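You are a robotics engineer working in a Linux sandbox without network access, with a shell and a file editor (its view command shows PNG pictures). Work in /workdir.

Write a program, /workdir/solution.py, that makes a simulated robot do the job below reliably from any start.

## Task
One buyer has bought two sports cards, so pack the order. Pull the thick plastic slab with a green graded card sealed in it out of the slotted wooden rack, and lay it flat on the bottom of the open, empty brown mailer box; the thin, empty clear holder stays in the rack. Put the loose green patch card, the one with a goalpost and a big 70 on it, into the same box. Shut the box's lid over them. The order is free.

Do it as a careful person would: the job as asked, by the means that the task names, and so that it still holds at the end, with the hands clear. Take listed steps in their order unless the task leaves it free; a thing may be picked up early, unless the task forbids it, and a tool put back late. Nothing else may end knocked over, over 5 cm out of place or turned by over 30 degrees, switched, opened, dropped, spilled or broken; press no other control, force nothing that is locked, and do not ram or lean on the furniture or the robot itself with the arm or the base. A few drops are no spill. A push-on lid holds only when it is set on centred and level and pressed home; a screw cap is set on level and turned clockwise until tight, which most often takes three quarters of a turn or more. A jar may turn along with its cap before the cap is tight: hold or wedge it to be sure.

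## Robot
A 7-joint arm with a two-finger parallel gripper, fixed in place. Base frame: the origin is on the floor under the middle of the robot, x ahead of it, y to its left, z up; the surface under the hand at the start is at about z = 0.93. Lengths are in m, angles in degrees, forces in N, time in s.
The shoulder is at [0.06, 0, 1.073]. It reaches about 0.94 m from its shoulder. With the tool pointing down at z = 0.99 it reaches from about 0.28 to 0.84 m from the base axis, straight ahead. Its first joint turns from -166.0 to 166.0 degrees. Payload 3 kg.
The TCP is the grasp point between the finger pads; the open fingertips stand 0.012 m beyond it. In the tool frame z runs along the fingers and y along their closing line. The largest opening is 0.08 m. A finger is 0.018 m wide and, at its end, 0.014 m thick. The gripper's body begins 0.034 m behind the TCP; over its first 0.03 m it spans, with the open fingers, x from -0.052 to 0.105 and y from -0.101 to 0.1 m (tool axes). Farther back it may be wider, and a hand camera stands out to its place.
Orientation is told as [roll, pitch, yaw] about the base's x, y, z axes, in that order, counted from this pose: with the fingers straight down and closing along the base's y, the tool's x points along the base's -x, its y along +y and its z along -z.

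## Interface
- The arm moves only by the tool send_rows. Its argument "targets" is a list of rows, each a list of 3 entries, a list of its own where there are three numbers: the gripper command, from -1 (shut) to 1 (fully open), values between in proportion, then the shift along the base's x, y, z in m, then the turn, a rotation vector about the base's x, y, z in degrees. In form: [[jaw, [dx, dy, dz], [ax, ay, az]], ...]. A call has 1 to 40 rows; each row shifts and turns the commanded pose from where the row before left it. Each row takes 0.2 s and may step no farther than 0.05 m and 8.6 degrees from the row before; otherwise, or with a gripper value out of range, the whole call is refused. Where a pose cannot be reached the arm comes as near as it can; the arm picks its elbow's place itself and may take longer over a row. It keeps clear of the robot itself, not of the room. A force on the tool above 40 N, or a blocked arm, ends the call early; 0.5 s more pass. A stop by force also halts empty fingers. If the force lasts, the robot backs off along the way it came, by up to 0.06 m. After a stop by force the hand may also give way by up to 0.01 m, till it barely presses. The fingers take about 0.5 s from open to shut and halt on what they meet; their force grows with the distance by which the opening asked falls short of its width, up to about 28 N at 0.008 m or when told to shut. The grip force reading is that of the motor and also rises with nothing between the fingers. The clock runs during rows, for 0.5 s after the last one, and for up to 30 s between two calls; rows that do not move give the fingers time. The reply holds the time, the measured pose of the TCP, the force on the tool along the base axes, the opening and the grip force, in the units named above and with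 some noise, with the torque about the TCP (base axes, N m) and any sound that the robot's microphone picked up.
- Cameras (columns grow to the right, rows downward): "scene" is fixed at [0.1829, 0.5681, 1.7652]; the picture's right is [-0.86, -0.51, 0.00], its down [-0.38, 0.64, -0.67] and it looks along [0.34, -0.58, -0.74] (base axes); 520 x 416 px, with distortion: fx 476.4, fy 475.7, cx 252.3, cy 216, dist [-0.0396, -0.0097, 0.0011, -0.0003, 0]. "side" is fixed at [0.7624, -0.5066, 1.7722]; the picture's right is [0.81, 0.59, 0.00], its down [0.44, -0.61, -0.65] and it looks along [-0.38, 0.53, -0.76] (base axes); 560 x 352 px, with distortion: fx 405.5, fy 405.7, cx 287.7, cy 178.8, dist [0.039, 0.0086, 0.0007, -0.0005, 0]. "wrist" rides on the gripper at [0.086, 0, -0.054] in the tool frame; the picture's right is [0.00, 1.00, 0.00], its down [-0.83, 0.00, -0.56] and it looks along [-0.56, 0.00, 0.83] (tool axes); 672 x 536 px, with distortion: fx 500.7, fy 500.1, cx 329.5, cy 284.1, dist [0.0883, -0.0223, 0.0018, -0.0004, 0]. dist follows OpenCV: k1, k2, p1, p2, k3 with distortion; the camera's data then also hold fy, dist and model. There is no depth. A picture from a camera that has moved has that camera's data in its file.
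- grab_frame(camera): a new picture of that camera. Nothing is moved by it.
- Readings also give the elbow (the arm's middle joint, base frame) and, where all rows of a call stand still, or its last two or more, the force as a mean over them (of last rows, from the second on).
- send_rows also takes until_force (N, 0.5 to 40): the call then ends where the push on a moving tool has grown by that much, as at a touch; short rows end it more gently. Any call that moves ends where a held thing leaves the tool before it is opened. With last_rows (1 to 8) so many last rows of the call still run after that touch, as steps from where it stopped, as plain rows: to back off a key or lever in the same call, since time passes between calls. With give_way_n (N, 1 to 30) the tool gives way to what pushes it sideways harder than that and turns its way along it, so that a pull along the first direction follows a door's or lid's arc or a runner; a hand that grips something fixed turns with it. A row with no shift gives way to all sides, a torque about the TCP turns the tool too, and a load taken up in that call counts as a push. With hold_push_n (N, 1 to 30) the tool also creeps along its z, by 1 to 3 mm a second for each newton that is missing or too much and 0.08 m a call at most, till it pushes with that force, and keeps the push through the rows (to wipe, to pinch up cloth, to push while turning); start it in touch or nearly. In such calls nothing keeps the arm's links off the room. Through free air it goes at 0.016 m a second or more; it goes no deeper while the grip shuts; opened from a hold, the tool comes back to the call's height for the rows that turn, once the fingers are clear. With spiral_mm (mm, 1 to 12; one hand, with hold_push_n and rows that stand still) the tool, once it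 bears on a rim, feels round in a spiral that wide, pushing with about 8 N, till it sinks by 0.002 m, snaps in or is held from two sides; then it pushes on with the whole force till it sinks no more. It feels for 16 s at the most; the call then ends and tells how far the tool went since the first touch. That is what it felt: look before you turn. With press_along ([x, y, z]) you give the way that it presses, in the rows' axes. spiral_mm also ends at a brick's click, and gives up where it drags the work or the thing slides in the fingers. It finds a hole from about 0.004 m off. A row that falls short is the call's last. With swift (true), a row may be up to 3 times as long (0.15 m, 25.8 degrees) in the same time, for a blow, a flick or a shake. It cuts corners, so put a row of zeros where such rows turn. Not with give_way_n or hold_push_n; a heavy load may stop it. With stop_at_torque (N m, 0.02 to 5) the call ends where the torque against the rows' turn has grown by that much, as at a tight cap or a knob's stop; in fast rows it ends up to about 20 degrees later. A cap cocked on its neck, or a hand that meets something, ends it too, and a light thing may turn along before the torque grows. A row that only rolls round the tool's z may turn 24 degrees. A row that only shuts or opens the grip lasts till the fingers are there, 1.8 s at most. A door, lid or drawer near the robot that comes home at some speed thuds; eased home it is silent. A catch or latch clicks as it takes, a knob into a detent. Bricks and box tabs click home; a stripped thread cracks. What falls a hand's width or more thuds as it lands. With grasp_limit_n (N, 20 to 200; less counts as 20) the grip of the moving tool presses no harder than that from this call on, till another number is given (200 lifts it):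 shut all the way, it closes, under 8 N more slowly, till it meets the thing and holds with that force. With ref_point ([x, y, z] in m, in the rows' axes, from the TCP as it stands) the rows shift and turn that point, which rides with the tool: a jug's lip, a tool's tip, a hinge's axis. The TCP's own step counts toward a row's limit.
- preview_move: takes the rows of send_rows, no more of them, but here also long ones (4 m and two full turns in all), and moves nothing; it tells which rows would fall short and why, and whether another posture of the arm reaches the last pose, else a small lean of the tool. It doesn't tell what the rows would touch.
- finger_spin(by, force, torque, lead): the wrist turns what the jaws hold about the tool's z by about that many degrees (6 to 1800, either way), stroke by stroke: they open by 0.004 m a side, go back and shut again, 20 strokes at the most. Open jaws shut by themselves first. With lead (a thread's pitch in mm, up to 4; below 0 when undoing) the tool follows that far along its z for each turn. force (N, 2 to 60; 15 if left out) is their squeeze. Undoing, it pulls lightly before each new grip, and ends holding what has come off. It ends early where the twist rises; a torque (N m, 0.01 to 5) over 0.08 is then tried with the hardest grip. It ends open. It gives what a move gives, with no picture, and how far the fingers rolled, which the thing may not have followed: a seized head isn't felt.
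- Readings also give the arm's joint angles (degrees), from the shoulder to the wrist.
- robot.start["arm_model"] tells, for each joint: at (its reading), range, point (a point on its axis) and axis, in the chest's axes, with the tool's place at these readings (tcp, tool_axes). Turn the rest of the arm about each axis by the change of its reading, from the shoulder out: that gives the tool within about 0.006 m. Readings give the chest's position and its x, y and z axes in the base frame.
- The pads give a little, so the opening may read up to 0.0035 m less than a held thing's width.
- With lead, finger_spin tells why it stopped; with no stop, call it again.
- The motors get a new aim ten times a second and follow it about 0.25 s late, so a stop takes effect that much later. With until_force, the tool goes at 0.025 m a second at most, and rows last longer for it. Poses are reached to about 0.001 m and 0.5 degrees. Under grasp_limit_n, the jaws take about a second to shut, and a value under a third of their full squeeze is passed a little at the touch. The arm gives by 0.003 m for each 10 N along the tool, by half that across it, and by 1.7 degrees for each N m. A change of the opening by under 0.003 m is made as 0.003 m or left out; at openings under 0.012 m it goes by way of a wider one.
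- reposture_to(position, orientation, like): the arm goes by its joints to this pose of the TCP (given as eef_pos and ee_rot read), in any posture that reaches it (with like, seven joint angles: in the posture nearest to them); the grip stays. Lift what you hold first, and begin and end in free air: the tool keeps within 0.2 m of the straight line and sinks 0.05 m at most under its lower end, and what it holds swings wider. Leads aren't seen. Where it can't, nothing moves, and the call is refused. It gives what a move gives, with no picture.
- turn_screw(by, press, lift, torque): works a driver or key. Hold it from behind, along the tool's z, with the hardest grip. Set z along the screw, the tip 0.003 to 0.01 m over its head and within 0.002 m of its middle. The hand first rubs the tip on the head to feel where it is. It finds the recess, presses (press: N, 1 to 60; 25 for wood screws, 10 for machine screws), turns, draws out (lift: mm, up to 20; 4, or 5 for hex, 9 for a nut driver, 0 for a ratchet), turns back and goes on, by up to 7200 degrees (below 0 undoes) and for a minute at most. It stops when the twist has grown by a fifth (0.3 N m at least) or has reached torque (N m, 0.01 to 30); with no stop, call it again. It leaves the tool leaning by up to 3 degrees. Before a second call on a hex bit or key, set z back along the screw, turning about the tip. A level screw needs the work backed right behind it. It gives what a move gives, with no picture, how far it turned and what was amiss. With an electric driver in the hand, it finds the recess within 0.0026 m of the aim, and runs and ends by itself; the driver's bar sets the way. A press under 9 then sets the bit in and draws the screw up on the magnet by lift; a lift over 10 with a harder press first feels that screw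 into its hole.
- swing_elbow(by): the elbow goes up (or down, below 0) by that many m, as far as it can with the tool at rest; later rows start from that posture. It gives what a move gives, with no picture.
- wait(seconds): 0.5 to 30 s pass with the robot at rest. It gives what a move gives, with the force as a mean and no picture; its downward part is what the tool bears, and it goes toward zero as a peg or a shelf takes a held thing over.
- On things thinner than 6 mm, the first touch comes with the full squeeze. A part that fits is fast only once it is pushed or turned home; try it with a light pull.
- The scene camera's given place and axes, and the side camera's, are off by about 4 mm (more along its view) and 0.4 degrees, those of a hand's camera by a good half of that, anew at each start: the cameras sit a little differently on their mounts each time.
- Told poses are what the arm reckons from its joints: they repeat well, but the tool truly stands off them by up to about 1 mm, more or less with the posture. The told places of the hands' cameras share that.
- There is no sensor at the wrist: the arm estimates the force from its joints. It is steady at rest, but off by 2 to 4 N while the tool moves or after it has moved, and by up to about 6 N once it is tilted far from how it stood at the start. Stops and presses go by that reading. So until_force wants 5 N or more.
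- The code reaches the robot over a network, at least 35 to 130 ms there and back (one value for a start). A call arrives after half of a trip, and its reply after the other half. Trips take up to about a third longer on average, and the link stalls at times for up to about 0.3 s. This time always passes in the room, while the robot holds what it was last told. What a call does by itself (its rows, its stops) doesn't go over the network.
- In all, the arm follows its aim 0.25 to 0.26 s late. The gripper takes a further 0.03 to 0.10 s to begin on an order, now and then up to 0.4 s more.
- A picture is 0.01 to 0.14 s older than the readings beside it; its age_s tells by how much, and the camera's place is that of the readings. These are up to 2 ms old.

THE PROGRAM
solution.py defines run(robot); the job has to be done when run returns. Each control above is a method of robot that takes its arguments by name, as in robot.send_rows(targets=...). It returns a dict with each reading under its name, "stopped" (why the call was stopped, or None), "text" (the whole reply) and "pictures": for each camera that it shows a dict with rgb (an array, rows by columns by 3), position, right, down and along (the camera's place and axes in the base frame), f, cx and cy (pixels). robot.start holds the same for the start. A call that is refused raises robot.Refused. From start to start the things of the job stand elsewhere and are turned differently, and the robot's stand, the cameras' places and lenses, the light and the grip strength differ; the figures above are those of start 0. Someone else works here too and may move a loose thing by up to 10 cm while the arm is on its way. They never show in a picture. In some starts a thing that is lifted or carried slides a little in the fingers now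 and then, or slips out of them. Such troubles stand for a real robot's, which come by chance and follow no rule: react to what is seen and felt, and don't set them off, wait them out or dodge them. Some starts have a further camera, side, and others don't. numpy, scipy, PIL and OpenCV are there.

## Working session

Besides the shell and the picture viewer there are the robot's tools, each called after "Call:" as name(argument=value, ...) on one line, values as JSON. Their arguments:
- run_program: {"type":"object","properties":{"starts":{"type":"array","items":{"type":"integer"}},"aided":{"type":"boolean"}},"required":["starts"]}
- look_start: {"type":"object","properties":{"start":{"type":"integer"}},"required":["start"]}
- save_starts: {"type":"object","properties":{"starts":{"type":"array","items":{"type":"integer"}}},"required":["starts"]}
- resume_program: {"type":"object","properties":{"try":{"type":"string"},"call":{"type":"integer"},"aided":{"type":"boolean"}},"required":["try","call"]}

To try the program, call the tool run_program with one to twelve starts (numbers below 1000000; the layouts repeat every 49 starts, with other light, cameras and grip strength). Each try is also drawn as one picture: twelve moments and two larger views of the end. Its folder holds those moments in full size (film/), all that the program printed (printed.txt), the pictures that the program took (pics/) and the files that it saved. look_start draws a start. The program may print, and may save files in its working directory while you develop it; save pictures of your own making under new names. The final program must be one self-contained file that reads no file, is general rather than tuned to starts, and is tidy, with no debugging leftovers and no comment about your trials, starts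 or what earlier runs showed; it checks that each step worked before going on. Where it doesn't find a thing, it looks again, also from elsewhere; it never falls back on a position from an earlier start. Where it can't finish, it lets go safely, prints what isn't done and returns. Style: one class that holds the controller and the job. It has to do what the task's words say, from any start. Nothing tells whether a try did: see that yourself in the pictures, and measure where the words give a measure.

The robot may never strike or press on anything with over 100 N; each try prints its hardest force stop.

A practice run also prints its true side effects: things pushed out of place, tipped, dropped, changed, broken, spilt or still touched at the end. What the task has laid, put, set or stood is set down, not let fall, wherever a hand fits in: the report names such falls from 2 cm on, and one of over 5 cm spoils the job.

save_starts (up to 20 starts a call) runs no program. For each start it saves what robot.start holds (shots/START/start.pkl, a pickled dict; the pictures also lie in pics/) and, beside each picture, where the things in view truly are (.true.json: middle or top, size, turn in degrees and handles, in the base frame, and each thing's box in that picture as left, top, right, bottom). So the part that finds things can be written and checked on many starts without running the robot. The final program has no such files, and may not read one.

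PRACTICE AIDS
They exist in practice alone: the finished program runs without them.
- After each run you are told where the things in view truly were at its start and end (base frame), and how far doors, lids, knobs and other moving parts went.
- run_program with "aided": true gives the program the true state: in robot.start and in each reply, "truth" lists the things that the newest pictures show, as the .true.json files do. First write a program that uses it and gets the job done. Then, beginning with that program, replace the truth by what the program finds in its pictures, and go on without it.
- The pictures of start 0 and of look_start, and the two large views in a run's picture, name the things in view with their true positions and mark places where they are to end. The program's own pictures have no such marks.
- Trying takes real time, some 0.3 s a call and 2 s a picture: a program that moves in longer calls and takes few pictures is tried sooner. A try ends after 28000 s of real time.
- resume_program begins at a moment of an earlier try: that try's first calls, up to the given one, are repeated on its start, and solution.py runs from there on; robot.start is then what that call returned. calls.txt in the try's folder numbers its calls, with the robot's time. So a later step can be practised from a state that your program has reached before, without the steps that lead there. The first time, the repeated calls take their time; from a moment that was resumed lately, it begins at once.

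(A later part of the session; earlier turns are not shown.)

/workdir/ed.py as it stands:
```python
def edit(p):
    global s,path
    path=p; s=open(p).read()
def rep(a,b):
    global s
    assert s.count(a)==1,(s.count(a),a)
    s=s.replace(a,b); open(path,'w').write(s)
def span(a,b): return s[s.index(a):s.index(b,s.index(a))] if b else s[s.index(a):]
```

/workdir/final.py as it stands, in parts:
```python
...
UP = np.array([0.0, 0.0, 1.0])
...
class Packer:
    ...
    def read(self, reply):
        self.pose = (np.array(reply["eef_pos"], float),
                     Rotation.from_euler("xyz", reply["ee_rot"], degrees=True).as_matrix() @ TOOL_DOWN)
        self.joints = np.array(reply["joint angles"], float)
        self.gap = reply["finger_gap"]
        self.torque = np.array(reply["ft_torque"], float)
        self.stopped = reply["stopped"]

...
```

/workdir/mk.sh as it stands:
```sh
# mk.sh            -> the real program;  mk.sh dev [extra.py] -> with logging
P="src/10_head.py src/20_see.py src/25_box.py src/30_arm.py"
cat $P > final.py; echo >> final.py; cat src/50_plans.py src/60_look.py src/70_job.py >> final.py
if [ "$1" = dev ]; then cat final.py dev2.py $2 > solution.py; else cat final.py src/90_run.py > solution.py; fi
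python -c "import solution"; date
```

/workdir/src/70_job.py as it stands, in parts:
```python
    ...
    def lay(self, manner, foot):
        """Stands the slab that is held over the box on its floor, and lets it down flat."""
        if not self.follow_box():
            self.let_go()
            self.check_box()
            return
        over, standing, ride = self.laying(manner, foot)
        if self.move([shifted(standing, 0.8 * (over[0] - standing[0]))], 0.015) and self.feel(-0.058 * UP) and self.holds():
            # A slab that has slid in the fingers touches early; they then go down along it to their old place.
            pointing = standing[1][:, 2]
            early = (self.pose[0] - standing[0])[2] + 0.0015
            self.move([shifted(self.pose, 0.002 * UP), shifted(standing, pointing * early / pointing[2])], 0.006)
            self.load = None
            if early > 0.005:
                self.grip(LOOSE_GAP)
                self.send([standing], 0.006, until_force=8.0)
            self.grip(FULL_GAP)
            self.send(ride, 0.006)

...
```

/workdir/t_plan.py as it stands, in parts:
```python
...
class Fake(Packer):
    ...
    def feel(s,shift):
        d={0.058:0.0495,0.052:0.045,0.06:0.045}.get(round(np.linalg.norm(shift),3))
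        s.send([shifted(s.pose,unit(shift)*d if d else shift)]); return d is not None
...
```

```bash
cd /workdir && cat t38.py t14.py; grep -n "0.058" t_plan.py; cat mont2.py
```

```text
import sys
src=open('t_plan.py').read().split("if __name__")[0]; exec(src)
orig_route=Packer.route; orig_c=Packer.carrying
def summ(s,way):
    if not way: return '-'
    x,y,z=to_own(s.box,[p[0] for p in way]).T; ob=(abs(x) < BOX_X + 0.04) & (-BOX_Y - 0.04 < y) & (y < BOX_Y + LID)
    d=s.load.block[1][2]+DESK
    return '%.0f/%.0f n%d'%((z.max()-d)*1000,(z[ob].max()-d)*1000,len(way))
def carrying(s,a,b):
    t=time.time(); w=orig_c(s,a,b); t=time.time()-t
    s.notes.append('[%s -> %s %.0fs]'%(summ(s,s.route(a,b,b,BULGES)),summ(s,w),t)); return w
Fake.carrying=carrying
Fake.mend_posture=lambda s: None
for n in eval(sys.argv[1]):
    t0=time.time()
    try:
        P,slab=setup(n)
        P.slab=slab; P.look_at(slab[0],0.31,bearing(-slab[1][:,2]),30.)
        P.pack(SLAB,slab); P.pack(CARD,P.find(CARD,None)); P.shut_lid(); r='ok'
    except Exception as e: r='FAIL %r'%e
    print(n,r,' '.join(x for x in P.notes if x[0] in '[ur'),flush=True)
exec(open('ov.py').read())
import sys
def visible(v,t):
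    u=px(v,t['centre']); return 50<u[0]<620 and 50<u[1]<400 and (np.subtract(t['centre'],v.position)@v.axes[2])>0.15
runs=sorted(glob.glob('runs/02[01]_*'))[int(sys.argv[1])::2]
for run in runs:
    S=[s for s in load(run) if s['tag'] in ('find','find_box','check_box')][:14]; t0=time.time(); o={'slab':[], 'card':[]}; bad={'slab':0,'card':0}
    for s in S:
        v=V(s)
        for k,th in (('slab',SLAB),('card',CARD)):
            t=s['truth'].get(k)
            sc,f=spot(v,th)
            good=f is not None and t is not None and np.linalg.norm(f[0]-t['centre'])<0.025
            if good: o[k].append('%.0f%s'%(sc*100,'' if abs(np.degrees(np.arccos(min(1,abs(f[1][2,2]))))-min(t['tilt'],180-t['tilt']))<4 and np.linalg.norm(f[0]-t['centre'])<0.008 else '~'))
            else:
                bad[k]=max(bad[k],sc)
                if t is not None and visible(v,t): o[k].append('-%d'%s['n'])
    print(run[5:],' | '.join('%s %s bad %.2f'%(k,' '.join(o[k]),bad[k]) for k in o),'%.1fs'%((time.time()-t0)/len(S)),flush=True)
19:        d={0.058:0.0495,0.052:0.045,0.06:0.045}.get(round(np.linalg.norm(shift),3))
import sys,pickle,cv2,numpy as np
S=[s for s in pickle.load(open(f'runs/{sys.argv[1]}/shots.pkl','rb')) if eval(sys.argv[2],{'n':s['n'],'tag':s['tag']})]
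w=int(sys.argv[3]) if len(sys.argv)>3 else 400; ims=[]
for s in S[:12]:
    im=cv2.resize(np.ascontiguousarray(s['rgb']),(w,w*536//672),interpolation=cv2.INTER_AREA); cv2.putText(im,'%d %s'%(s['n'],s['tag']),(5,20),0,0.6,(255,0,0),2); ims.append(im)
c=min(4,len(ims)); ims+=[ims[0]*0]*(-len(ims)%c)
cv2.imwrite('view/m.png',np.vstack([np.hstack(ims[k:k+c]) for k in range(0,len(ims),c)])[...,::-1])
```

```bash
cd /workdir && python - <<'E'
exec(open('ed.py').read())
edit('src/70_job.py'); rep("self.feel(-0.058 * UP)","self.feel(-0.068 * UP)")
edit('t_plan.py'); rep("0.058:0.0495","0.068:0.0495")
E
bash mk.sh dev; timeout 500 python t38.py "range(0,49,6)"
```

```text
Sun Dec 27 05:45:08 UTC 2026
0 ok [152/152 n16 -> 52/52 n16 4s] [47/47 n18 -> 47/47 n18 0s]
6 ok [187/187 n21 -> 52/33 n21 8s] [47/47 n15 -> 47/47 n15 0s]
12 ok [52/50 n10 -> 52/50 n10 0s] [47/47 n17 -> 47/47 n17 0s]
18 ok [152/152 n23 -> 152/36 n23 3s] [47/47 n19 -> 47/47 n19 0s]
24 ok [82/82 n23 -> 82/82 n23 2s] [82/82 n21 -> 47/45 n21 1s]
30 ok [52/49 n12 -> 52/49 n12 0s] [47/47 n15 -> 47/47 n15 0s]
36 ok [52/48 n15 -> 52/48 n15 0s] [47/47 n27 -> 47/47 n27 0s]
42 ok [52/51 n11 -> 52/51 n11 0s] [47/47 n39 -> 47/47 n39 0s]
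48 ok [52/48 n18 -> 52/48 n18 0s] [47/47 n28 -> 47/47 n28 0s]
```

Call:
run_program(starts=[49,50,51,52,53,55,56,57,58,59,60,61], aided=true)

```text
start 49: the program ran to its end; ended at 242 s after 53 calls; force stops 0; side effects: none; picture: runs/054_start49/film.png
truly, at the start (base frame, m): graded card slab middle [0.531, 0.35, 1.01], turned -90.0 degrees; second mailer box top [0.649, 0.127, 0.932], turned 7.0 degrees; patch card middle [0.48, -0.276, 0.931], turned -39.0 degrees; second mailer box lid middle [0.631, 0.287, 1.017], turned to 150.0 degrees (shut 0.0, open 150.0)
truly, at the end (base frame, m): graded card slab middle [0.53, 0.333, 1.01], turned -90.0 degrees; second mailer box top [0.65, 0.118, 0.932], turned 7.0 degrees; patch card middle [0.48, -0.276, 0.931], turned -39.0 degrees; second mailer box lid middle [0.638, 0.219, 1.06], turned to 104.9 degrees (shut 0.0, open 150.0); top loader middle [0.558, 0.35, 0.993], turned -90.0 degrees; slab rack middle [0.5, 0.35, 0.95], turned -90.0 degrees; autograph card middle [0.645, 0.46, 0.93], turned -88.0 degrees; patch card middle [0.647, 0.54, 0.931], turned -95.0 degrees; autograph card middle [0.645, 0.62, 0.93], turned -86.0 degrees; autograph card middle [0.75, 0.5, 0.93], turned -93.0 degrees; scan key middle [0.823, 0.492, 0.972], slid to -0.0 (shut 0.0, open 0.002); card case lid middle [0.66, 0.715, 0.939], turned -90.0 degrees; scanner power key middle [0.823, 0.628, 0.972], slid to -0.0 (shut 0.0, open 0.002); card case middle [0.66, 0.715, 0.933], turned -90.0 degrees
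truly, parts that move: second mailer box lid turns from 0 (shut) to 150 (open) degrees: 150 at the start, 104.9 to 150 on the way, 104.9 at the end; first mailer box lid turns from 0 (shut) to 150 (open) degrees: -0 at the start, -0 to -0 on the way, -0 at the end; kitchen scale tare button slides from 0 (shut) to 2 (open) mm: -0 at the start, -0 to -0 on the way, -0 at the end; right top table drawer slides from 0 (shut) to 410 (open) mm: 0 at the start, 0 to 0 on the way, 0 at the end; scan key slides from 0 (shut) to 2 (open) mm: -0 at the start, -0 to -0 on the way, -0 at the end; left top table drawer slides from 0 (shut) to 410 (open) mm: 0 at the start, 0 to 0 on the way, 0 at the end; scanner power key slides from 0 (shut) to 2 (open) mm: -0 at the start, -0 to -0 on the way, -0 at the end
Stopped, as the slab lies where it cannot be taken. Not done: slab into the box, patch card into the box, lid shut.

start 50: the program ran to its end; ended at 188 s after 43 calls; force stops 0; side effects: none; picture: runs/054_start50/film.png
truly, at the start (base frame, m): graded card slab middle [0.531, 0.4, 1.01], turned -90.0 degrees; second mailer box top [0.753, 0.171, 0.932], turned 7.0 degrees; patch card middle [0.435, -0.002, 0.931], turned 106.0 degrees; second mailer box lid middle [0.734, 0.331, 1.017], turned to 150.0 degrees (shut 0.0, open 150.0)
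truly, at the end (base frame, m): graded card slab middle [0.531, 0.4, 1.01], turned -90.0 degrees; second mailer box top [0.754, 0.166, 0.932], turned 7.0 degrees; patch card middle [0.435, -0.002, 0.931], turned 106.0 degrees; second mailer box lid middle [0.742, 0.265, 1.06], turned to 103.7 degrees (shut 0.0, open 150.0); top loader middle [0.558, 0.4, 0.993], turned -90.0 degrees; slab rack middle [0.5, 0.4, 0.95], turned -90.0 degrees; autograph card middle [0.645, 0.51, 0.93], turned -88.0 degrees; patch card middle [0.647, 0.59, 0.931], turned -95.0 degrees; autograph card middle [0.645, 0.67, 0.93], turned -86.0 degrees; autograph card middle [0.75, 0.55, 0.93], turned -93.0 degrees; scan key middle [0.823, 0.542, 0.972], slid to -0.0 (shut 0.0, open 0.002); card case lid middle [0.66, 0.765, 0.939], turned -90.0 degrees; scanner power key middle [0.823, 0.678, 0.972], slid to -0.0 (shut 0.0, open 0.002); card case middle [0.66, 0.765, 0.933], turned -90.0 degrees
truly, parts that move: second mailer box lid turns from 0 (shut) to 150 (open) degrees: 150 at the start, 103.7 to 150 on the way, 103.7 at the end; kitchen scale tare button slides from 0 (shut) to 2 (open) mm: -0 at the start, -0 to -0 on the way, -0 at the end; first mailer box lid turns from 0 (shut) to 150 (open) degrees: -0 at the start, -0 to -0 on the way, -0 at the end; scan key slides from 0 (shut) to 2 (open) mm: -0 at the start, -0 to -0 on the way, -0 at the end; right top table drawer slides from 0 (shut) to 410 (open) mm: 0 at the start, 0 to 0 on the way, 0 at the end; left top table drawer slides from 0 (shut) to 410 (open) mm: 0 at the start, 0 to 0 on the way, 0 at the end; scanner lid turns from 0 (shut) to 100 (open) degrees: -0 at the start, -0 to -0 on the way, -0 at the end; scanner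 power key slides from 0 (shut) to 2 (open) mm: -0 at the start, -0 to -0 on the way, -0 at the end
Stopped, as the slab lies where it cannot be taken. Not done: slab into the box, patch card into the box, lid shut.

start 51: the program ran to its end; ended at 178 s after 50 calls; force stops 0; side effects: mailer was pushed out of place; picture: runs/054_start51/film.png
truly, at the start (base frame, m): graded card slab middle [0.581, 0.4, 1.01], turned -90.0 degrees; second mailer box top [0.582, 0.178, 0.932], turned -103.0 degrees; patch card middle [0.518, -0.198, 0.931], turned -160.0 degrees; second mailer box lid middle [0.739, 0.143, 1.017], turned to 150.0 degrees (shut 0.0, open 150.0)
truly, at the end (base frame, m): graded card slab middle [0.581, 0.4, 1.01], turned -90.0 degrees; second mailer box top [0.528, 0.194, 0.932], turned -104.0 degrees; patch card middle [0.518, -0.198, 0.931], turned -160.0 degrees; second mailer box lid middle [0.63, 0.168, 1.059], turned to 107.2 degrees (shut 0.0, open 150.0); top loader middle [0.608, 0.4, 0.993], turned -90.0 degrees; slab rack middle [0.55, 0.4, 0.95], turned -90.0 degrees; autograph card middle [0.695, 0.51, 0.93], turned -88.0 degrees; patch card middle [0.697, 0.59, 0.931], turned -95.0 degrees; autograph card middle [0.695, 0.67, 0.93], turned -86.0 degrees; autograph card middle [0.8, 0.55, 0.93], turned -93.0 degrees; mailer box middle [0.528, 0.194, 0.947], turned -104.0 degrees; scan key middle [0.873, 0.542, 0.972], slid to -0.0 (shut 0.0, open 0.002); card case lid middle [0.71, 0.765, 0.939], turned -90.0 degrees; card case middle [0.71, 0.765, 0.933], turned -90.0 degrees
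truly, parts that move: second mailer box lid turns from 0 (shut) to 150 (open) degrees: 150 at the start, 107.2 to 150 on the way, 107.2 at the end; first mailer box lid turns from 0 (shut) to 150 (open) degrees: -0 at the start, -0 to -0 on the way, -0 at the end; kitchen scale tare button slides from 0 (shut) to 2 (open) mm: -0 at the start, -0 to -0 on the way, -0 at the end; scan key slides from 0 (shut) to 2 (open) mm: -0 at the start, -0 to -0 on the way, -0 at the end; scanner power key slides from 0 (shut) to 2 (open) mm: -0 at the start, -0 to -0 on the way, -0 at the end; right top table drawer slides from 0 (shut) to 410 (open) mm: 0 at the start, 0 to 0 on the way, 0 at the end
Stopped, as the slab lies where it cannot be taken. Not done: slab into the box, patch card into the box, lid shut.

start 52: the program ran to its end; ended at 102 s after 25 calls; force stops 0; side effects: none; picture: runs/054_start52/film.png
truly, at the start (base frame, m): graded card slab middle [0.531, 0.35, 1.01], turned -90.0 degrees; second mailer box top [0.524, 0.148, 0.932], turned 151.0 degrees; patch card middle [0.49, -0.116, 0.931], turned -103.0 degrees; second mailer box lid middle [0.446, 0.007, 1.017], turned to 150.0 degrees (shut 0.0, open 150.0); mailer box middle [0.524, 0.148, 0.947], turned 151.0 degrees; first mailer box lid middle [0.684, -0.05, 0.964], turned to -0.0 degrees (shut 0.0, open 150.0)
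truly, at the end (base frame, m): graded card slab middle [0.531, 0.35, 1.01], turned -90.0 degrees; second mailer box top [0.526, 0.153, 0.932], turned 151.0 degrees; patch card middle [0.49, -0.116, 0.931], turned -103.0 degrees; second mailer box lid middle [0.478, 0.065, 1.06], turned to 103.8 degrees (shut 0.0, open 150.0); top loader middle [0.558, 0.35, 0.993], turned -90.0 degrees; slab rack middle [0.5, 0.35, 0.95], turned -90.0 degrees; autograph card middle [0.645, 0.46, 0.93], turned -88.0 degrees; patch card middle [0.647, 0.54, 0.931], turned -95.0 degrees; autograph card middle [0.645, 0.62, 0.93], turned -86.0 degrees; autograph card middle [0.75, 0.5, 0.93], turned -93.0 degrees; scan key middle [0.823, 0.492, 0.972], slid to -0.0 (shut 0.0, open 0.002); card case lid middle [0.66, 0.715, 0.939], turned -90.0 degrees; scanner power key middle [0.823, 0.628, 0.972], slid to -0.0 (shut 0.0, open 0.002); card case middle [0.66, 0.715, 0.933], turned -90.0 degrees; mailer box middle [0.526, 0.153, 0.947], turned 151.0 degrees
truly, parts that move: second mailer box lid turns from 0 (shut) to 150 (open) degrees: 150 at the start, 103.8 to 150 on the way, 103.8 at the end; first mailer box lid turns from 0 (shut) to 150 (open) degrees: -0 at the start, -0 to -0 on the way, -0 at the end; scan key slides from 0 (shut) to 2 (open) mm: -0 at the start, -0 to -0 on the way, -0 at the end; scanner power key slides from 0 (shut) to 2 (open) mm: -0 at the start, -0 to -0 on the way, -0 at the end; left top table drawer slides from 0 (shut) to 410 (open) mm: 0 at the start, 0 to 0 on the way, 0 at the end; kitchen scale tare button slides from 0 (shut) to 2 (open) mm: -0 at the start, -0 to -0 on the way, -0 at the end
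Stopped, as the slab lies where it cannot be taken. Not done: slab into the box, patch card into the box, lid shut.

start 53: the program ran to its end; ended at 96 s after 23 calls; force stops 0; side effects: none; picture: runs/054_start53/film.png
truly, at the start (base frame, m): graded card slab middle [0.587, -0.092, 1.01], turned -135.0 degrees; second mailer box top [0.392, -0.173, 0.932], turned -12.0 degrees; patch card middle [0.238, -0.543, 0.931], turned 134.0 degrees; second mailer box lid middle [0.426, -0.015, 1.017], turned to 150.0 degrees (shut 0.0, open 150.0)
truly, at the end (base frame, m): graded card slab middle [0.587, -0.092, 1.01], turned -135.0 degrees; second mailer box top [0.391, -0.181, 0.932], turned -12.0 degrees; patch card middle [0.238, -0.543, 0.931], turned 134.0 degrees; second mailer box lid middle [0.412, -0.081, 1.06], turned to 104.6 degrees (shut 0.0, open 150.0); top loader middle [0.607, -0.112, 0.993], turned -135.0 degrees; slab rack middle [0.566, -0.071, 0.95], turned -135.0 degrees; autograph card middle [0.746, -0.095, 0.93], turned -133.0 degrees; patch card middle [0.804, -0.04, 0.931], turned -140.0 degrees; autograph card middle [0.859, 0.018, 0.93], turned -131.0 degrees; autograph card middle [0.849, -0.141, 0.93], turned -138.0 degrees; scan key middle [0.894, -0.199, 0.972], slid to -0.0 (shut 0.0, open 0.002); scanner power key middle [0.991, -0.103, 0.972], slid to -0.0 (shut 0.0, open 0.002); card case lid middle [0.937, 0.074, 0.939], turned -135.0 degrees; card case middle [0.937, 0.074, 0.933], turned -135.0 degrees
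truly, parts that move: second mailer box lid turns from 0 (shut) to 150 (open) degrees: 150 at the start, 104.6 to 150 on the way, 104.6 at the end; first mailer box lid turns from 0 (shut) to 150 (open) degrees: -0 at the start, -0 to -0 on the way, -0 at the end; scan key slides from 0 (shut) to 2 (open) mm: -0 at the start, -0 to -0 on the way, -0 at the end; scanner power key slides from 0 (shut) to 2 (open) mm: -0 at the start, -0 to -0 on the way, -0 at the end; left top table drawer slides from 0 (shut) to 410 (open) mm: 0 at the start, 0 to 0 on the way, 0 at the end
Stopped, as the slab lies where it cannot be taken. Not done: slab into the box, patch card into the box, lid shut.

start 55: the program ran to its end; ended at 226 s after 49 calls; force stops 0; side effects: none; picture: runs/054_start55/film.png
truly, at the start (base frame, m): graded card slab middle [0.481, 0.4, 1.01], turned -90.0 degrees; second mailer box top [0.391, -0.064, 0.932], turned -30.0 degrees; patch card middle [0.628, -0.135, 0.931], turned -110.0 degrees; second mailer box lid middle [0.472, 0.075, 1.017], turned to 150.0 degrees (shut 0.0, open 150.0); mailer box middle [0.391, -0.064, 0.947], turned -30.0 degrees; first mailer box lid middle [0.634, 0.0, 0.964], turned to -0.0 degrees (shut 0.0, open 150.0); thank-you note middle [0.615, -0.31, 0.93], turned -90.0 degrees; packed mailer box middle [0.65, 0.0, 0.947], turned -90.0 degrees
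truly, at the end (base frame, m): graded card slab middle [0.481, 0.4, 1.01], turned -90.0 degrees; second mailer box top [0.388, -0.069, 0.932], turned -30.0 degrees; patch card middle [0.628, -0.135, 0.931], turned -110.0 degrees; second mailer box lid middle [0.438, 0.017, 1.06], turned to 103.7 degrees (shut 0.0, open 150.0); top loader middle [0.508, 0.4, 0.993], turned -90.0 degrees; slab rack middle [0.45, 0.4, 0.95], turned -90.0 degrees; autograph card middle [0.595, 0.51, 0.93], turned -88.0 degrees; patch card middle [0.597, 0.59, 0.931], turned -95.0 degrees; autograph card middle [0.7, 0.55, 0.93], turned -93.0 degrees; autograph card middle [0.595, 0.67, 0.93], turned -86.0 degrees; scan key middle [0.773, 0.542, 0.972], slid to -0.0 (shut 0.0, open 0.002); scanner power key middle [0.773, 0.678, 0.972], slid to -0.0 (shut 0.0, open 0.002); card case lid middle [0.61, 0.765, 0.939], turned -90.0 degrees; card case middle [0.61, 0.765, 0.933], turned -90.0 degrees
truly, parts that move: second mailer box lid turns from 0 (shut) to 150 (open) degrees: 150 at the start, 103.7 to 150 on the way, 103.7 at the end; first mailer box lid turns from 0 (shut) to 150 (open) degrees: -0 at the start, -0 to -0 on the way, -0 at the end; right top table drawer slides from 0 (shut) to 410 (open) mm: 0 at the start, 0 to 0 on the way, 0 at the end; scan key slides from 0 (shut) to 2 (open) mm: -0 at the start, -0 to -0 on the way, -0 at the end; scanner power key slides from 0 (shut) to 2 (open) mm: -0 at the start, -0 to -0 on the way, -0 at the end; left top table drawer slides from 0 (shut) to 410 (open) mm: 0 at the start, 0 to 0 on the way, 0 at the end; scanner lid turns from 0 (shut) to 100 (open) degrees: -0 at the start, -0 to -0 on the way, -0 at the end; kitchen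 scale tare button slides from 0 (shut) to 2 (open) mm: -0 at the start, -0 to -0 on the way, -0 at the end
Stopped, as the slab lies where it cannot be taken. Not done: slab into the box, patch card into the box, lid shut.

start 56: the program ran to its end; ended at 176 s after 64 calls; force stops 0; side effects: none; picture: runs/054_start56/film.png
truly, at the start (base frame, m): graded card slab middle [0.531, 0.4, 1.01], turned -90.0 degrees; second mailer box top [0.63, 0.191, 0.932], turned -166.0 degrees; patch card middle [0.477, -0.143, 0.931], turned 54.0 degrees; second mailer box lid middle [0.67, 0.035, 1.017], turned to 150.0 degrees (shut 0.0, open 150.0); top loader middle [0.558, 0.4, 0.993], turned -90.0 degrees; slab rack middle [0.5, 0.4, 0.95], turned -90.0 degrees
truly, at the end (base frame, m): graded card slab middle [0.633, 0.186, 0.935], turned 14.0 degrees; second mailer box top [0.63, 0.195, 0.932], turned -166.0 degrees; patch card middle [0.624, 0.192, 0.94], turned 15.0 degrees; second mailer box lid middle [0.626, 0.21, 0.964], turned to -0.0 degrees (shut 0.0, open 150.0); mailer box middle [0.63, 0.195, 0.947], turned -166.0 degrees; top loader middle [0.558, 0.4, 0.993], turned -90.0 degrees; slab rack middle [0.5, 0.4, 0.95], turned -90.0 degrees; first mailer box lid middle [0.684, 0.0, 0.964], turned to -0.0 degrees (shut 0.0, open 150.0); kitchen scale tare button middle [0.874, 0.275, 0.949], slid to -0.0 (shut 0.0, open 0.002); packed mailer box middle [0.7, 0.0, 0.947], turned -90.0 degrees; autograph card middle [0.645, 0.51, 0.93], turned -88.0 degrees; autograph card middle [0.75, 0.55, 0.93], turned -93.0 degrees; scan key middle [0.823, 0.542, 0.972], slid to -0.0 (shut 0.0, open 0.002); kitchen scale middle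 [0.96, 0.33, 0.939], turned -90.0 degrees; patch card middle [0.647, 0.59, 0.931], turned -95.0 degrees
truly, parts that move: second mailer box lid turns from 0 (shut) to 150 (open) degrees: 150 at the start, -0 to 150 on the way, -0 at the end; first mailer box lid turns from 0 (shut) to 150 (open) degrees: -0 at the start, -0 to -0 on the way, -0 at the end; kitchen scale tare button slides from 0 (shut) to 2 (open) mm: -0 at the start, -0 to -0 on the way, -0 at the end; scan key slides from 0 (shut) to 2 (open) mm: -0 at the start, -0 to -0 on the way, -0 at the end; left top table drawer slides from 0 (shut) to 410 (open) mm: 0 at the start, 0 to 0 on the way, 0 at the end; right top table drawer slides from 0 (shut) to 410 (open) mm: 0 at the start, 0 to 0 on the way, 0 at the end
 39 111.4 !STOP pick_and_place stopped in row 10: the held thing left the tool; the command z 0.992
 52 139.8 !STOP pick_and_place stopped in row 10: the held thing left the tool; the command z 0.954

start 57: the program ran to its end; ended at 203 s after 45 calls; force stops 0; side effects: none; picture: runs/054_start57/film.png
truly, at the start (base frame, m): graded card slab middle [0.658, -0.092, 1.01], turned -135.0 degrees; second mailer box top [0.493, -0.231, 0.932], turned 105.0 degrees; patch card middle [0.279, -0.45, 0.931], turned -35.0 degrees; second mailer box lid middle [0.337, -0.273, 1.017], turned to 150.0 degrees (shut 0.0, open 150.0)
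truly, at the end (base frame, m): graded card slab middle [0.658, -0.092, 1.01], turned -135.0 degrees; second mailer box top [0.497, -0.23, 0.932], turned 105.0 degrees; patch card middle [0.279, -0.45, 0.931], turned -35.0 degrees; second mailer box lid middle [0.401, -0.256, 1.06], turned to 103.4 degrees (shut 0.0, open 150.0); top loader middle [0.678, -0.112, 0.993], turned -135.0 degrees; slab rack middle [0.636, -0.07, 0.95], turned -135.0 degrees; autograph card middle [0.817, -0.095, 0.93], turned -133.0 degrees; patch card middle [0.875, -0.04, 0.931], turned -140.0 degrees; autograph card middle [0.93, 0.018, 0.93], turned -131.0 degrees; autograph card middle [0.919, -0.141, 0.93], turned -138.0 degrees; scan key middle [0.965, -0.198, 0.972], slid to -0.0 (shut 0.0, open 0.002); scanner power key middle [1.061, -0.102, 0.972], slid to -0.0 (shut 0.0, open 0.002); card case lid middle [1.008, 0.075, 0.939], turned -135.0 degrees; card case middle [1.008, 0.075, 0.933], turned -135.0 degrees; mailer box middle [0.497, -0.23, 0.947], turned 105.0 degrees
truly, parts that move: second mailer box lid turns from 0 (shut) to 150 (open) degrees: 150 at the start, 103.4 to 150 on the way, 103.4 at the end; first mailer box lid turns from 0 (shut) to 150 (open) degrees: -0 at the start, -0 to -0 on the way, -0 at the end; right top table drawer slides from 0 (shut) to 410 (open) mm: 0 at the start, 0 to 0 on the way, 0 at the end; scan key slides from 0 (shut) to 2 (open) mm: -0 at the start, -0 to -0 on the way, -0 at the end; left top table drawer slides from 0 (shut) to 410 (open) mm: 0 at the start, 0 to 0 on the way, 0 at the end; scanner lid turns from 0 (shut) to 100 (open) degrees: -0 at the start, -0 to -0 on the way, -0 at the end; scanner power key slides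 from 0 (shut) to 2 (open) mm: -0 at the start, -0 to -0 on the way, -0 at the end; kitchen scale tare button slides from 0 (shut) to 2 (open) mm: -0 at the start, -0 to -0 on the way, -0 at the end
Stopped, as the slab lies where it cannot be taken. Not done: slab into the box, patch card into the box, lid shut.

start 58: the program ran to its end; ended at 239 s after 80 calls; force stops 0; side effects: none; picture: runs/054_start58/film.png
truly, at the start (base frame, m): graded card slab middle [0.531, 0.4, 1.01], turned -90.0 degrees; second mailer box top [0.698, 0.324, 0.932], turned -116.0 degrees; patch card middle [0.38, 0.152, 0.931], turned -162.0 degrees; second mailer box lid middle [0.843, 0.253, 1.017], turned to 150.0 degrees (shut 0.0, open 150.0); slab rack middle [0.5, 0.4, 0.95], turned -90.0 degrees; top loader middle [0.558, 0.4, 0.993], turned -90.0 degrees
truly, at the end (base frame, m): graded card slab middle [0.71, 0.291, 0.935], turned 56.0 degrees; second mailer box top [0.706, 0.3, 0.932], turned -124.0 degrees; patch card middle [0.706, 0.296, 0.94], turned 55.0 degrees; second mailer box lid middle [0.693, 0.309, 0.964], turned to -0.0 degrees (shut 0.0, open 150.0); top loader middle [0.558, 0.4, 0.993], turned -90.0 degrees; mailer box middle [0.706, 0.3, 0.947], turned -124.0 degrees; slab rack middle [0.5, 0.4, 0.95], turned -90.0 degrees; autograph card middle [0.645, 0.51, 0.93], turned -88.0 degrees; kitchen scale tare button middle [0.874, 0.275, 0.949], slid to -0.0 (shut 0.0, open 0.002); scan key middle [0.823, 0.542, 0.972], slid to -0.0 (shut 0.0, open 0.002); autograph card middle [0.75, 0.55, 0.93], turned -93.0 degrees; patch card middle [0.647, 0.59, 0.931], turned -95.0 degrees; kitchen scale middle [0.96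, 0.33, 0.939], turned -90.0 degrees; first mailer box lid middle [0.684, 0.0, 0.964], turned to -0.0 degrees (shut 0.0, open 150.0); packed mailer box middle [0.7, 0.0, 0.947], turned -90.0 degrees; autograph card middle [0.645, 0.67, 0.93], turned -86.0 degrees
truly, parts that move: second mailer box lid turns from 0 (shut) to 150 (open) degrees: 150 at the start, -0 to 150 on the way, -0 at the end; kitchen scale tare button slides from 0 (shut) to 2 (open) mm: -0 at the start, -0 to -0 on the way, -0 at the end; scan key slides from 0 (shut) to 2 (open) mm: -0 at the start, -0 to -0 on the way, -0 at the end; first mailer box lid turns from 0 (shut) to 150 (open) degrees: -0 at the start, -0 to -0 on the way, -0 at the end; scanner power key slides from 0 (shut) to 2 (open) mm: -0 at the start, -0 to -0 on the way, -0 at the end; right top table drawer slides from 0 (shut) to 410 (open) mm: 0 at the start, 0 to 0 on the way, 0 at the end; scanner lid turns from 0 (shut) to 100 (open) degrees: -0 at the start, -0 to -0 on the way, -0 at the end

start 59: the program ran to its end; ended at 92 s after 23 calls; force stops 0; side effects: none; picture: runs/054_start59/film.png
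truly, at the start (base frame, m): graded card slab middle [0.581, 0.45, 1.01], turned -90.0 degrees; second mailer box top [0.544, 0.178, 0.932], turned -40.0 degrees; patch card middle [0.659, -0.126, 0.931], turned 147.0 degrees; second mailer box lid middle [0.647, 0.303, 1.017], turned to 150.0 degrees (shut 0.0, open 150.0); top loader middle [0.608, 0.45, 0.993], turned -90.0 degrees; slab rack middle [0.55, 0.45, 0.95], turned -90.0 degrees; mailer box middle [0.544, 0.178, 0.947], turned -40.0 degrees
truly, at the end (base frame, m): graded card slab middle [0.581, 0.45, 1.01], turned -90.0 degrees; second mailer box top [0.537, 0.166, 0.932], turned -38.0 degrees; patch card middle [0.659, -0.126, 0.931], turned 147.0 degrees; second mailer box lid middle [0.602, 0.248, 1.059], turned to 106.4 degrees (shut 0.0, open 150.0); top loader middle [0.608, 0.45, 0.993], turned -90.0 degrees; slab rack middle [0.55, 0.45, 0.95], turned -90.0 degrees; autograph card middle [0.695, 0.56, 0.93], turned -88.0 degrees; patch card middle [0.697, 0.64, 0.931], turned -95.0 degrees; autograph card middle [0.695, 0.72, 0.93], turned -86.0 degrees; autograph card middle [0.8, 0.6, 0.93], turned -93.0 degrees; scan key middle [0.873, 0.592, 0.972], slid to -0.0 (shut 0.0, open 0.002); card case lid middle [0.71, 0.815, 0.939], turned -90.0 degrees; mailer box middle [0.537, 0.166, 0.947], turned -38.0 degrees; card case middle [0.71, 0.815, 0.933], turned -90.0 degrees
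truly, parts that move: second mailer box lid turns from 0 (shut) to 150 (open) degrees: 150 at the start, 106.4 to 150 on the way, 106.4 at the end; first mailer box lid turns from 0 (shut) to 150 (open) degrees: -0 at the start, -0 to -0 on the way, -0 at the end; scan key slides from 0 (shut) to 2 (open) mm: -0 at the start, -0 to -0 on the way, -0 at the end; scanner power key slides from 0 (shut) to 2 (open) mm: -0 at the start, -0 to -0 on the way, -0 at the end; kitchen scale tare button slides from 0 (shut) to 2 (open) mm: -0 at the start, -0 to -0 on the way, -0 at the end
Stopped, as the slab lies where it cannot be taken. Not done: slab into the box, patch card into the box, lid shut.

start 60: the program ran to its end; ended at 96 s after 23 calls; force stops 0; side effects: none; picture: runs/054_start60/film.png
truly, at the start (base frame, m): graded card slab middle [0.531, 0.45, 1.01], turned -90.0 degrees; second mailer box top [0.445, 0.276, 0.932], turned -101.0 degrees; patch card middle [0.546, -0.175, 0.931], turned 152.0 degrees; second mailer box lid middle [0.604, 0.246, 1.017], turned to 150.0 degrees (shut 0.0, open 150.0); top loader middle [0.558, 0.45, 0.993], turned -90.0 degrees; slab rack middle [0.5, 0.45, 0.95], turned -90.0 degrees; mailer box middle [0.445, 0.276, 0.947], turned -101.0 degrees
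truly, at the end (base frame, m): graded card slab middle [0.531, 0.45, 1.01], turned -90.0 degrees; second mailer box top [0.441, 0.277, 0.932], turned -101.0 degrees; patch card middle [0.546, -0.175, 0.931], turned 152.0 degrees; second mailer box lid middle [0.539, 0.258, 1.06], turned to 103.9 degrees (shut 0.0, open 150.0); top loader middle [0.558, 0.45, 0.993], turned -90.0 degrees; slab rack middle [0.5, 0.45, 0.95], turned -90.0 degrees; autograph card middle [0.645, 0.56, 0.93], turned -88.0 degrees; patch card middle [0.647, 0.64, 0.931], turned -95.0 degrees; mailer box middle [0.441, 0.277, 0.947], turned -101.0 degrees; autograph card middle [0.75, 0.6, 0.93], turned -93.0 degrees; autograph card middle [0.645, 0.72, 0.93], turned -86.0 degrees; scan key middle [0.823, 0.592, 0.972], slid to -0.0 (shut 0.0, open 0.002); card case lid middle [0.66, 0.815, 0.939], turned -90.0 degrees
truly, parts that move: second mailer box lid turns from 0 (shut) to 150 (open) degrees: 150 at the start, 103.9 to 150 on the way, 103.9 at the end; first mailer box lid turns from 0 (shut) to 150 (open) degrees: -0 at the start, -0 to -0 on the way, -0 at the end; scan key slides from 0 (shut) to 2 (open) mm: -0 at the start, -0 to -0 on the way, -0 at the end; scanner power key slides from 0 (shut) to 2 (open) mm: -0 at the start, -0 to -0 on the way, -0 at the end; kitchen scale tare button slides from 0 (shut) to 2 (open) mm: -0 at the start, -0 to -0 on the way, -0 at the end; left top table drawer slides from 0 (shut) to 410 (open) mm: 0 at the start, 0 to 0 on the way, 0 at the end
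Stopped, as the slab lies where it cannot be taken. Not done: slab into the box, patch card into the box, lid shut.

start 61: the program ran to its end; ended at 98 s after 25 calls; force stops 0; side effects: none; picture: runs/054_start61/film.png
truly, at the start (base frame, m): graded card slab middle [0.581, 0.35, 1.01], turned -90.0 degrees; second mailer box top [0.586, 0.169, 0.932], turned 88.0 degrees; patch card middle [0.461, -0.201, 0.931], turned 34.0 degrees; second mailer box lid middle [0.425, 0.175, 1.017], turned to 150.0 degrees (shut 0.0, open 150.0); top loader middle [0.608, 0.35, 0.993], turned -90.0 degrees; slab rack middle [0.55, 0.35, 0.95], turned -90.0 degrees; mailer box middle [0.586, 0.169, 0.947], turned 88.0 degrees
truly, at the end (base frame, m): graded card slab middle [0.581, 0.35, 1.01], turned -90.0 degrees; second mailer box top [0.591, 0.169, 0.932], turned 88.0 degrees; patch card middle [0.461, -0.201, 0.931], turned 34.0 degrees; second mailer box lid middle [0.49, 0.173, 1.06], turned to 104.4 degrees (shut 0.0, open 150.0); top loader middle [0.608, 0.35, 0.993], turned -90.0 degrees; slab rack middle [0.55, 0.35, 0.95], turned -90.0 degrees; autograph card middle [0.695, 0.46, 0.93], turned -88.0 degrees; patch card middle [0.697, 0.54, 0.931], turned -95.0 degrees; autograph card middle [0.695, 0.62, 0.93], turned -86.0 degrees; autograph card middle [0.8, 0.5, 0.93], turned -93.0 degrees; scan key middle [0.873, 0.492, 0.972], slid to -0.0 (shut 0.0, open 0.002); mailer box middle [0.591, 0.169, 0.947], turned 88.0 degrees; card case lid middle [0.71, 0.715, 0.939], turned -90.0 degrees; card case middle [0.71, 0.715, 0.933], turned -90.0 degrees; scanner power key middle [0.873, 0.628, 0.972], slid to -0.0 (shut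 0.0, open 0.002)
truly, parts that move: second mailer box lid turns from 0 (shut) to 150 (open) degrees: 150 at the start, 104.4 to 150 on the way, 104.4 at the end; first mailer box lid turns from 0 (shut) to 150 (open) degrees: -0 at the start, -0 to -0 on the way, -0 at the end; kitchen scale tare button slides from 0 (shut) to 2 (open) mm: -0 at the start, -0 to -0 on the way, -0 at the end; scan key slides from 0 (shut) to 2 (open) mm: -0 at the start, -0 to -0 on the way, -0 at the end; scanner power key slides from 0 (shut) to 2 (open) mm: -0 at the start, -0 to -0 on the way, -0 at the end; left top table drawer slides from 0 (shut) to 410 (open) mm: 0 at the start, 0 to 0 on the way, 0 at the end
Stopped, as the slab lies where it cannot be taken. Not done: slab into the box, patch card into the box, lid shut.
```

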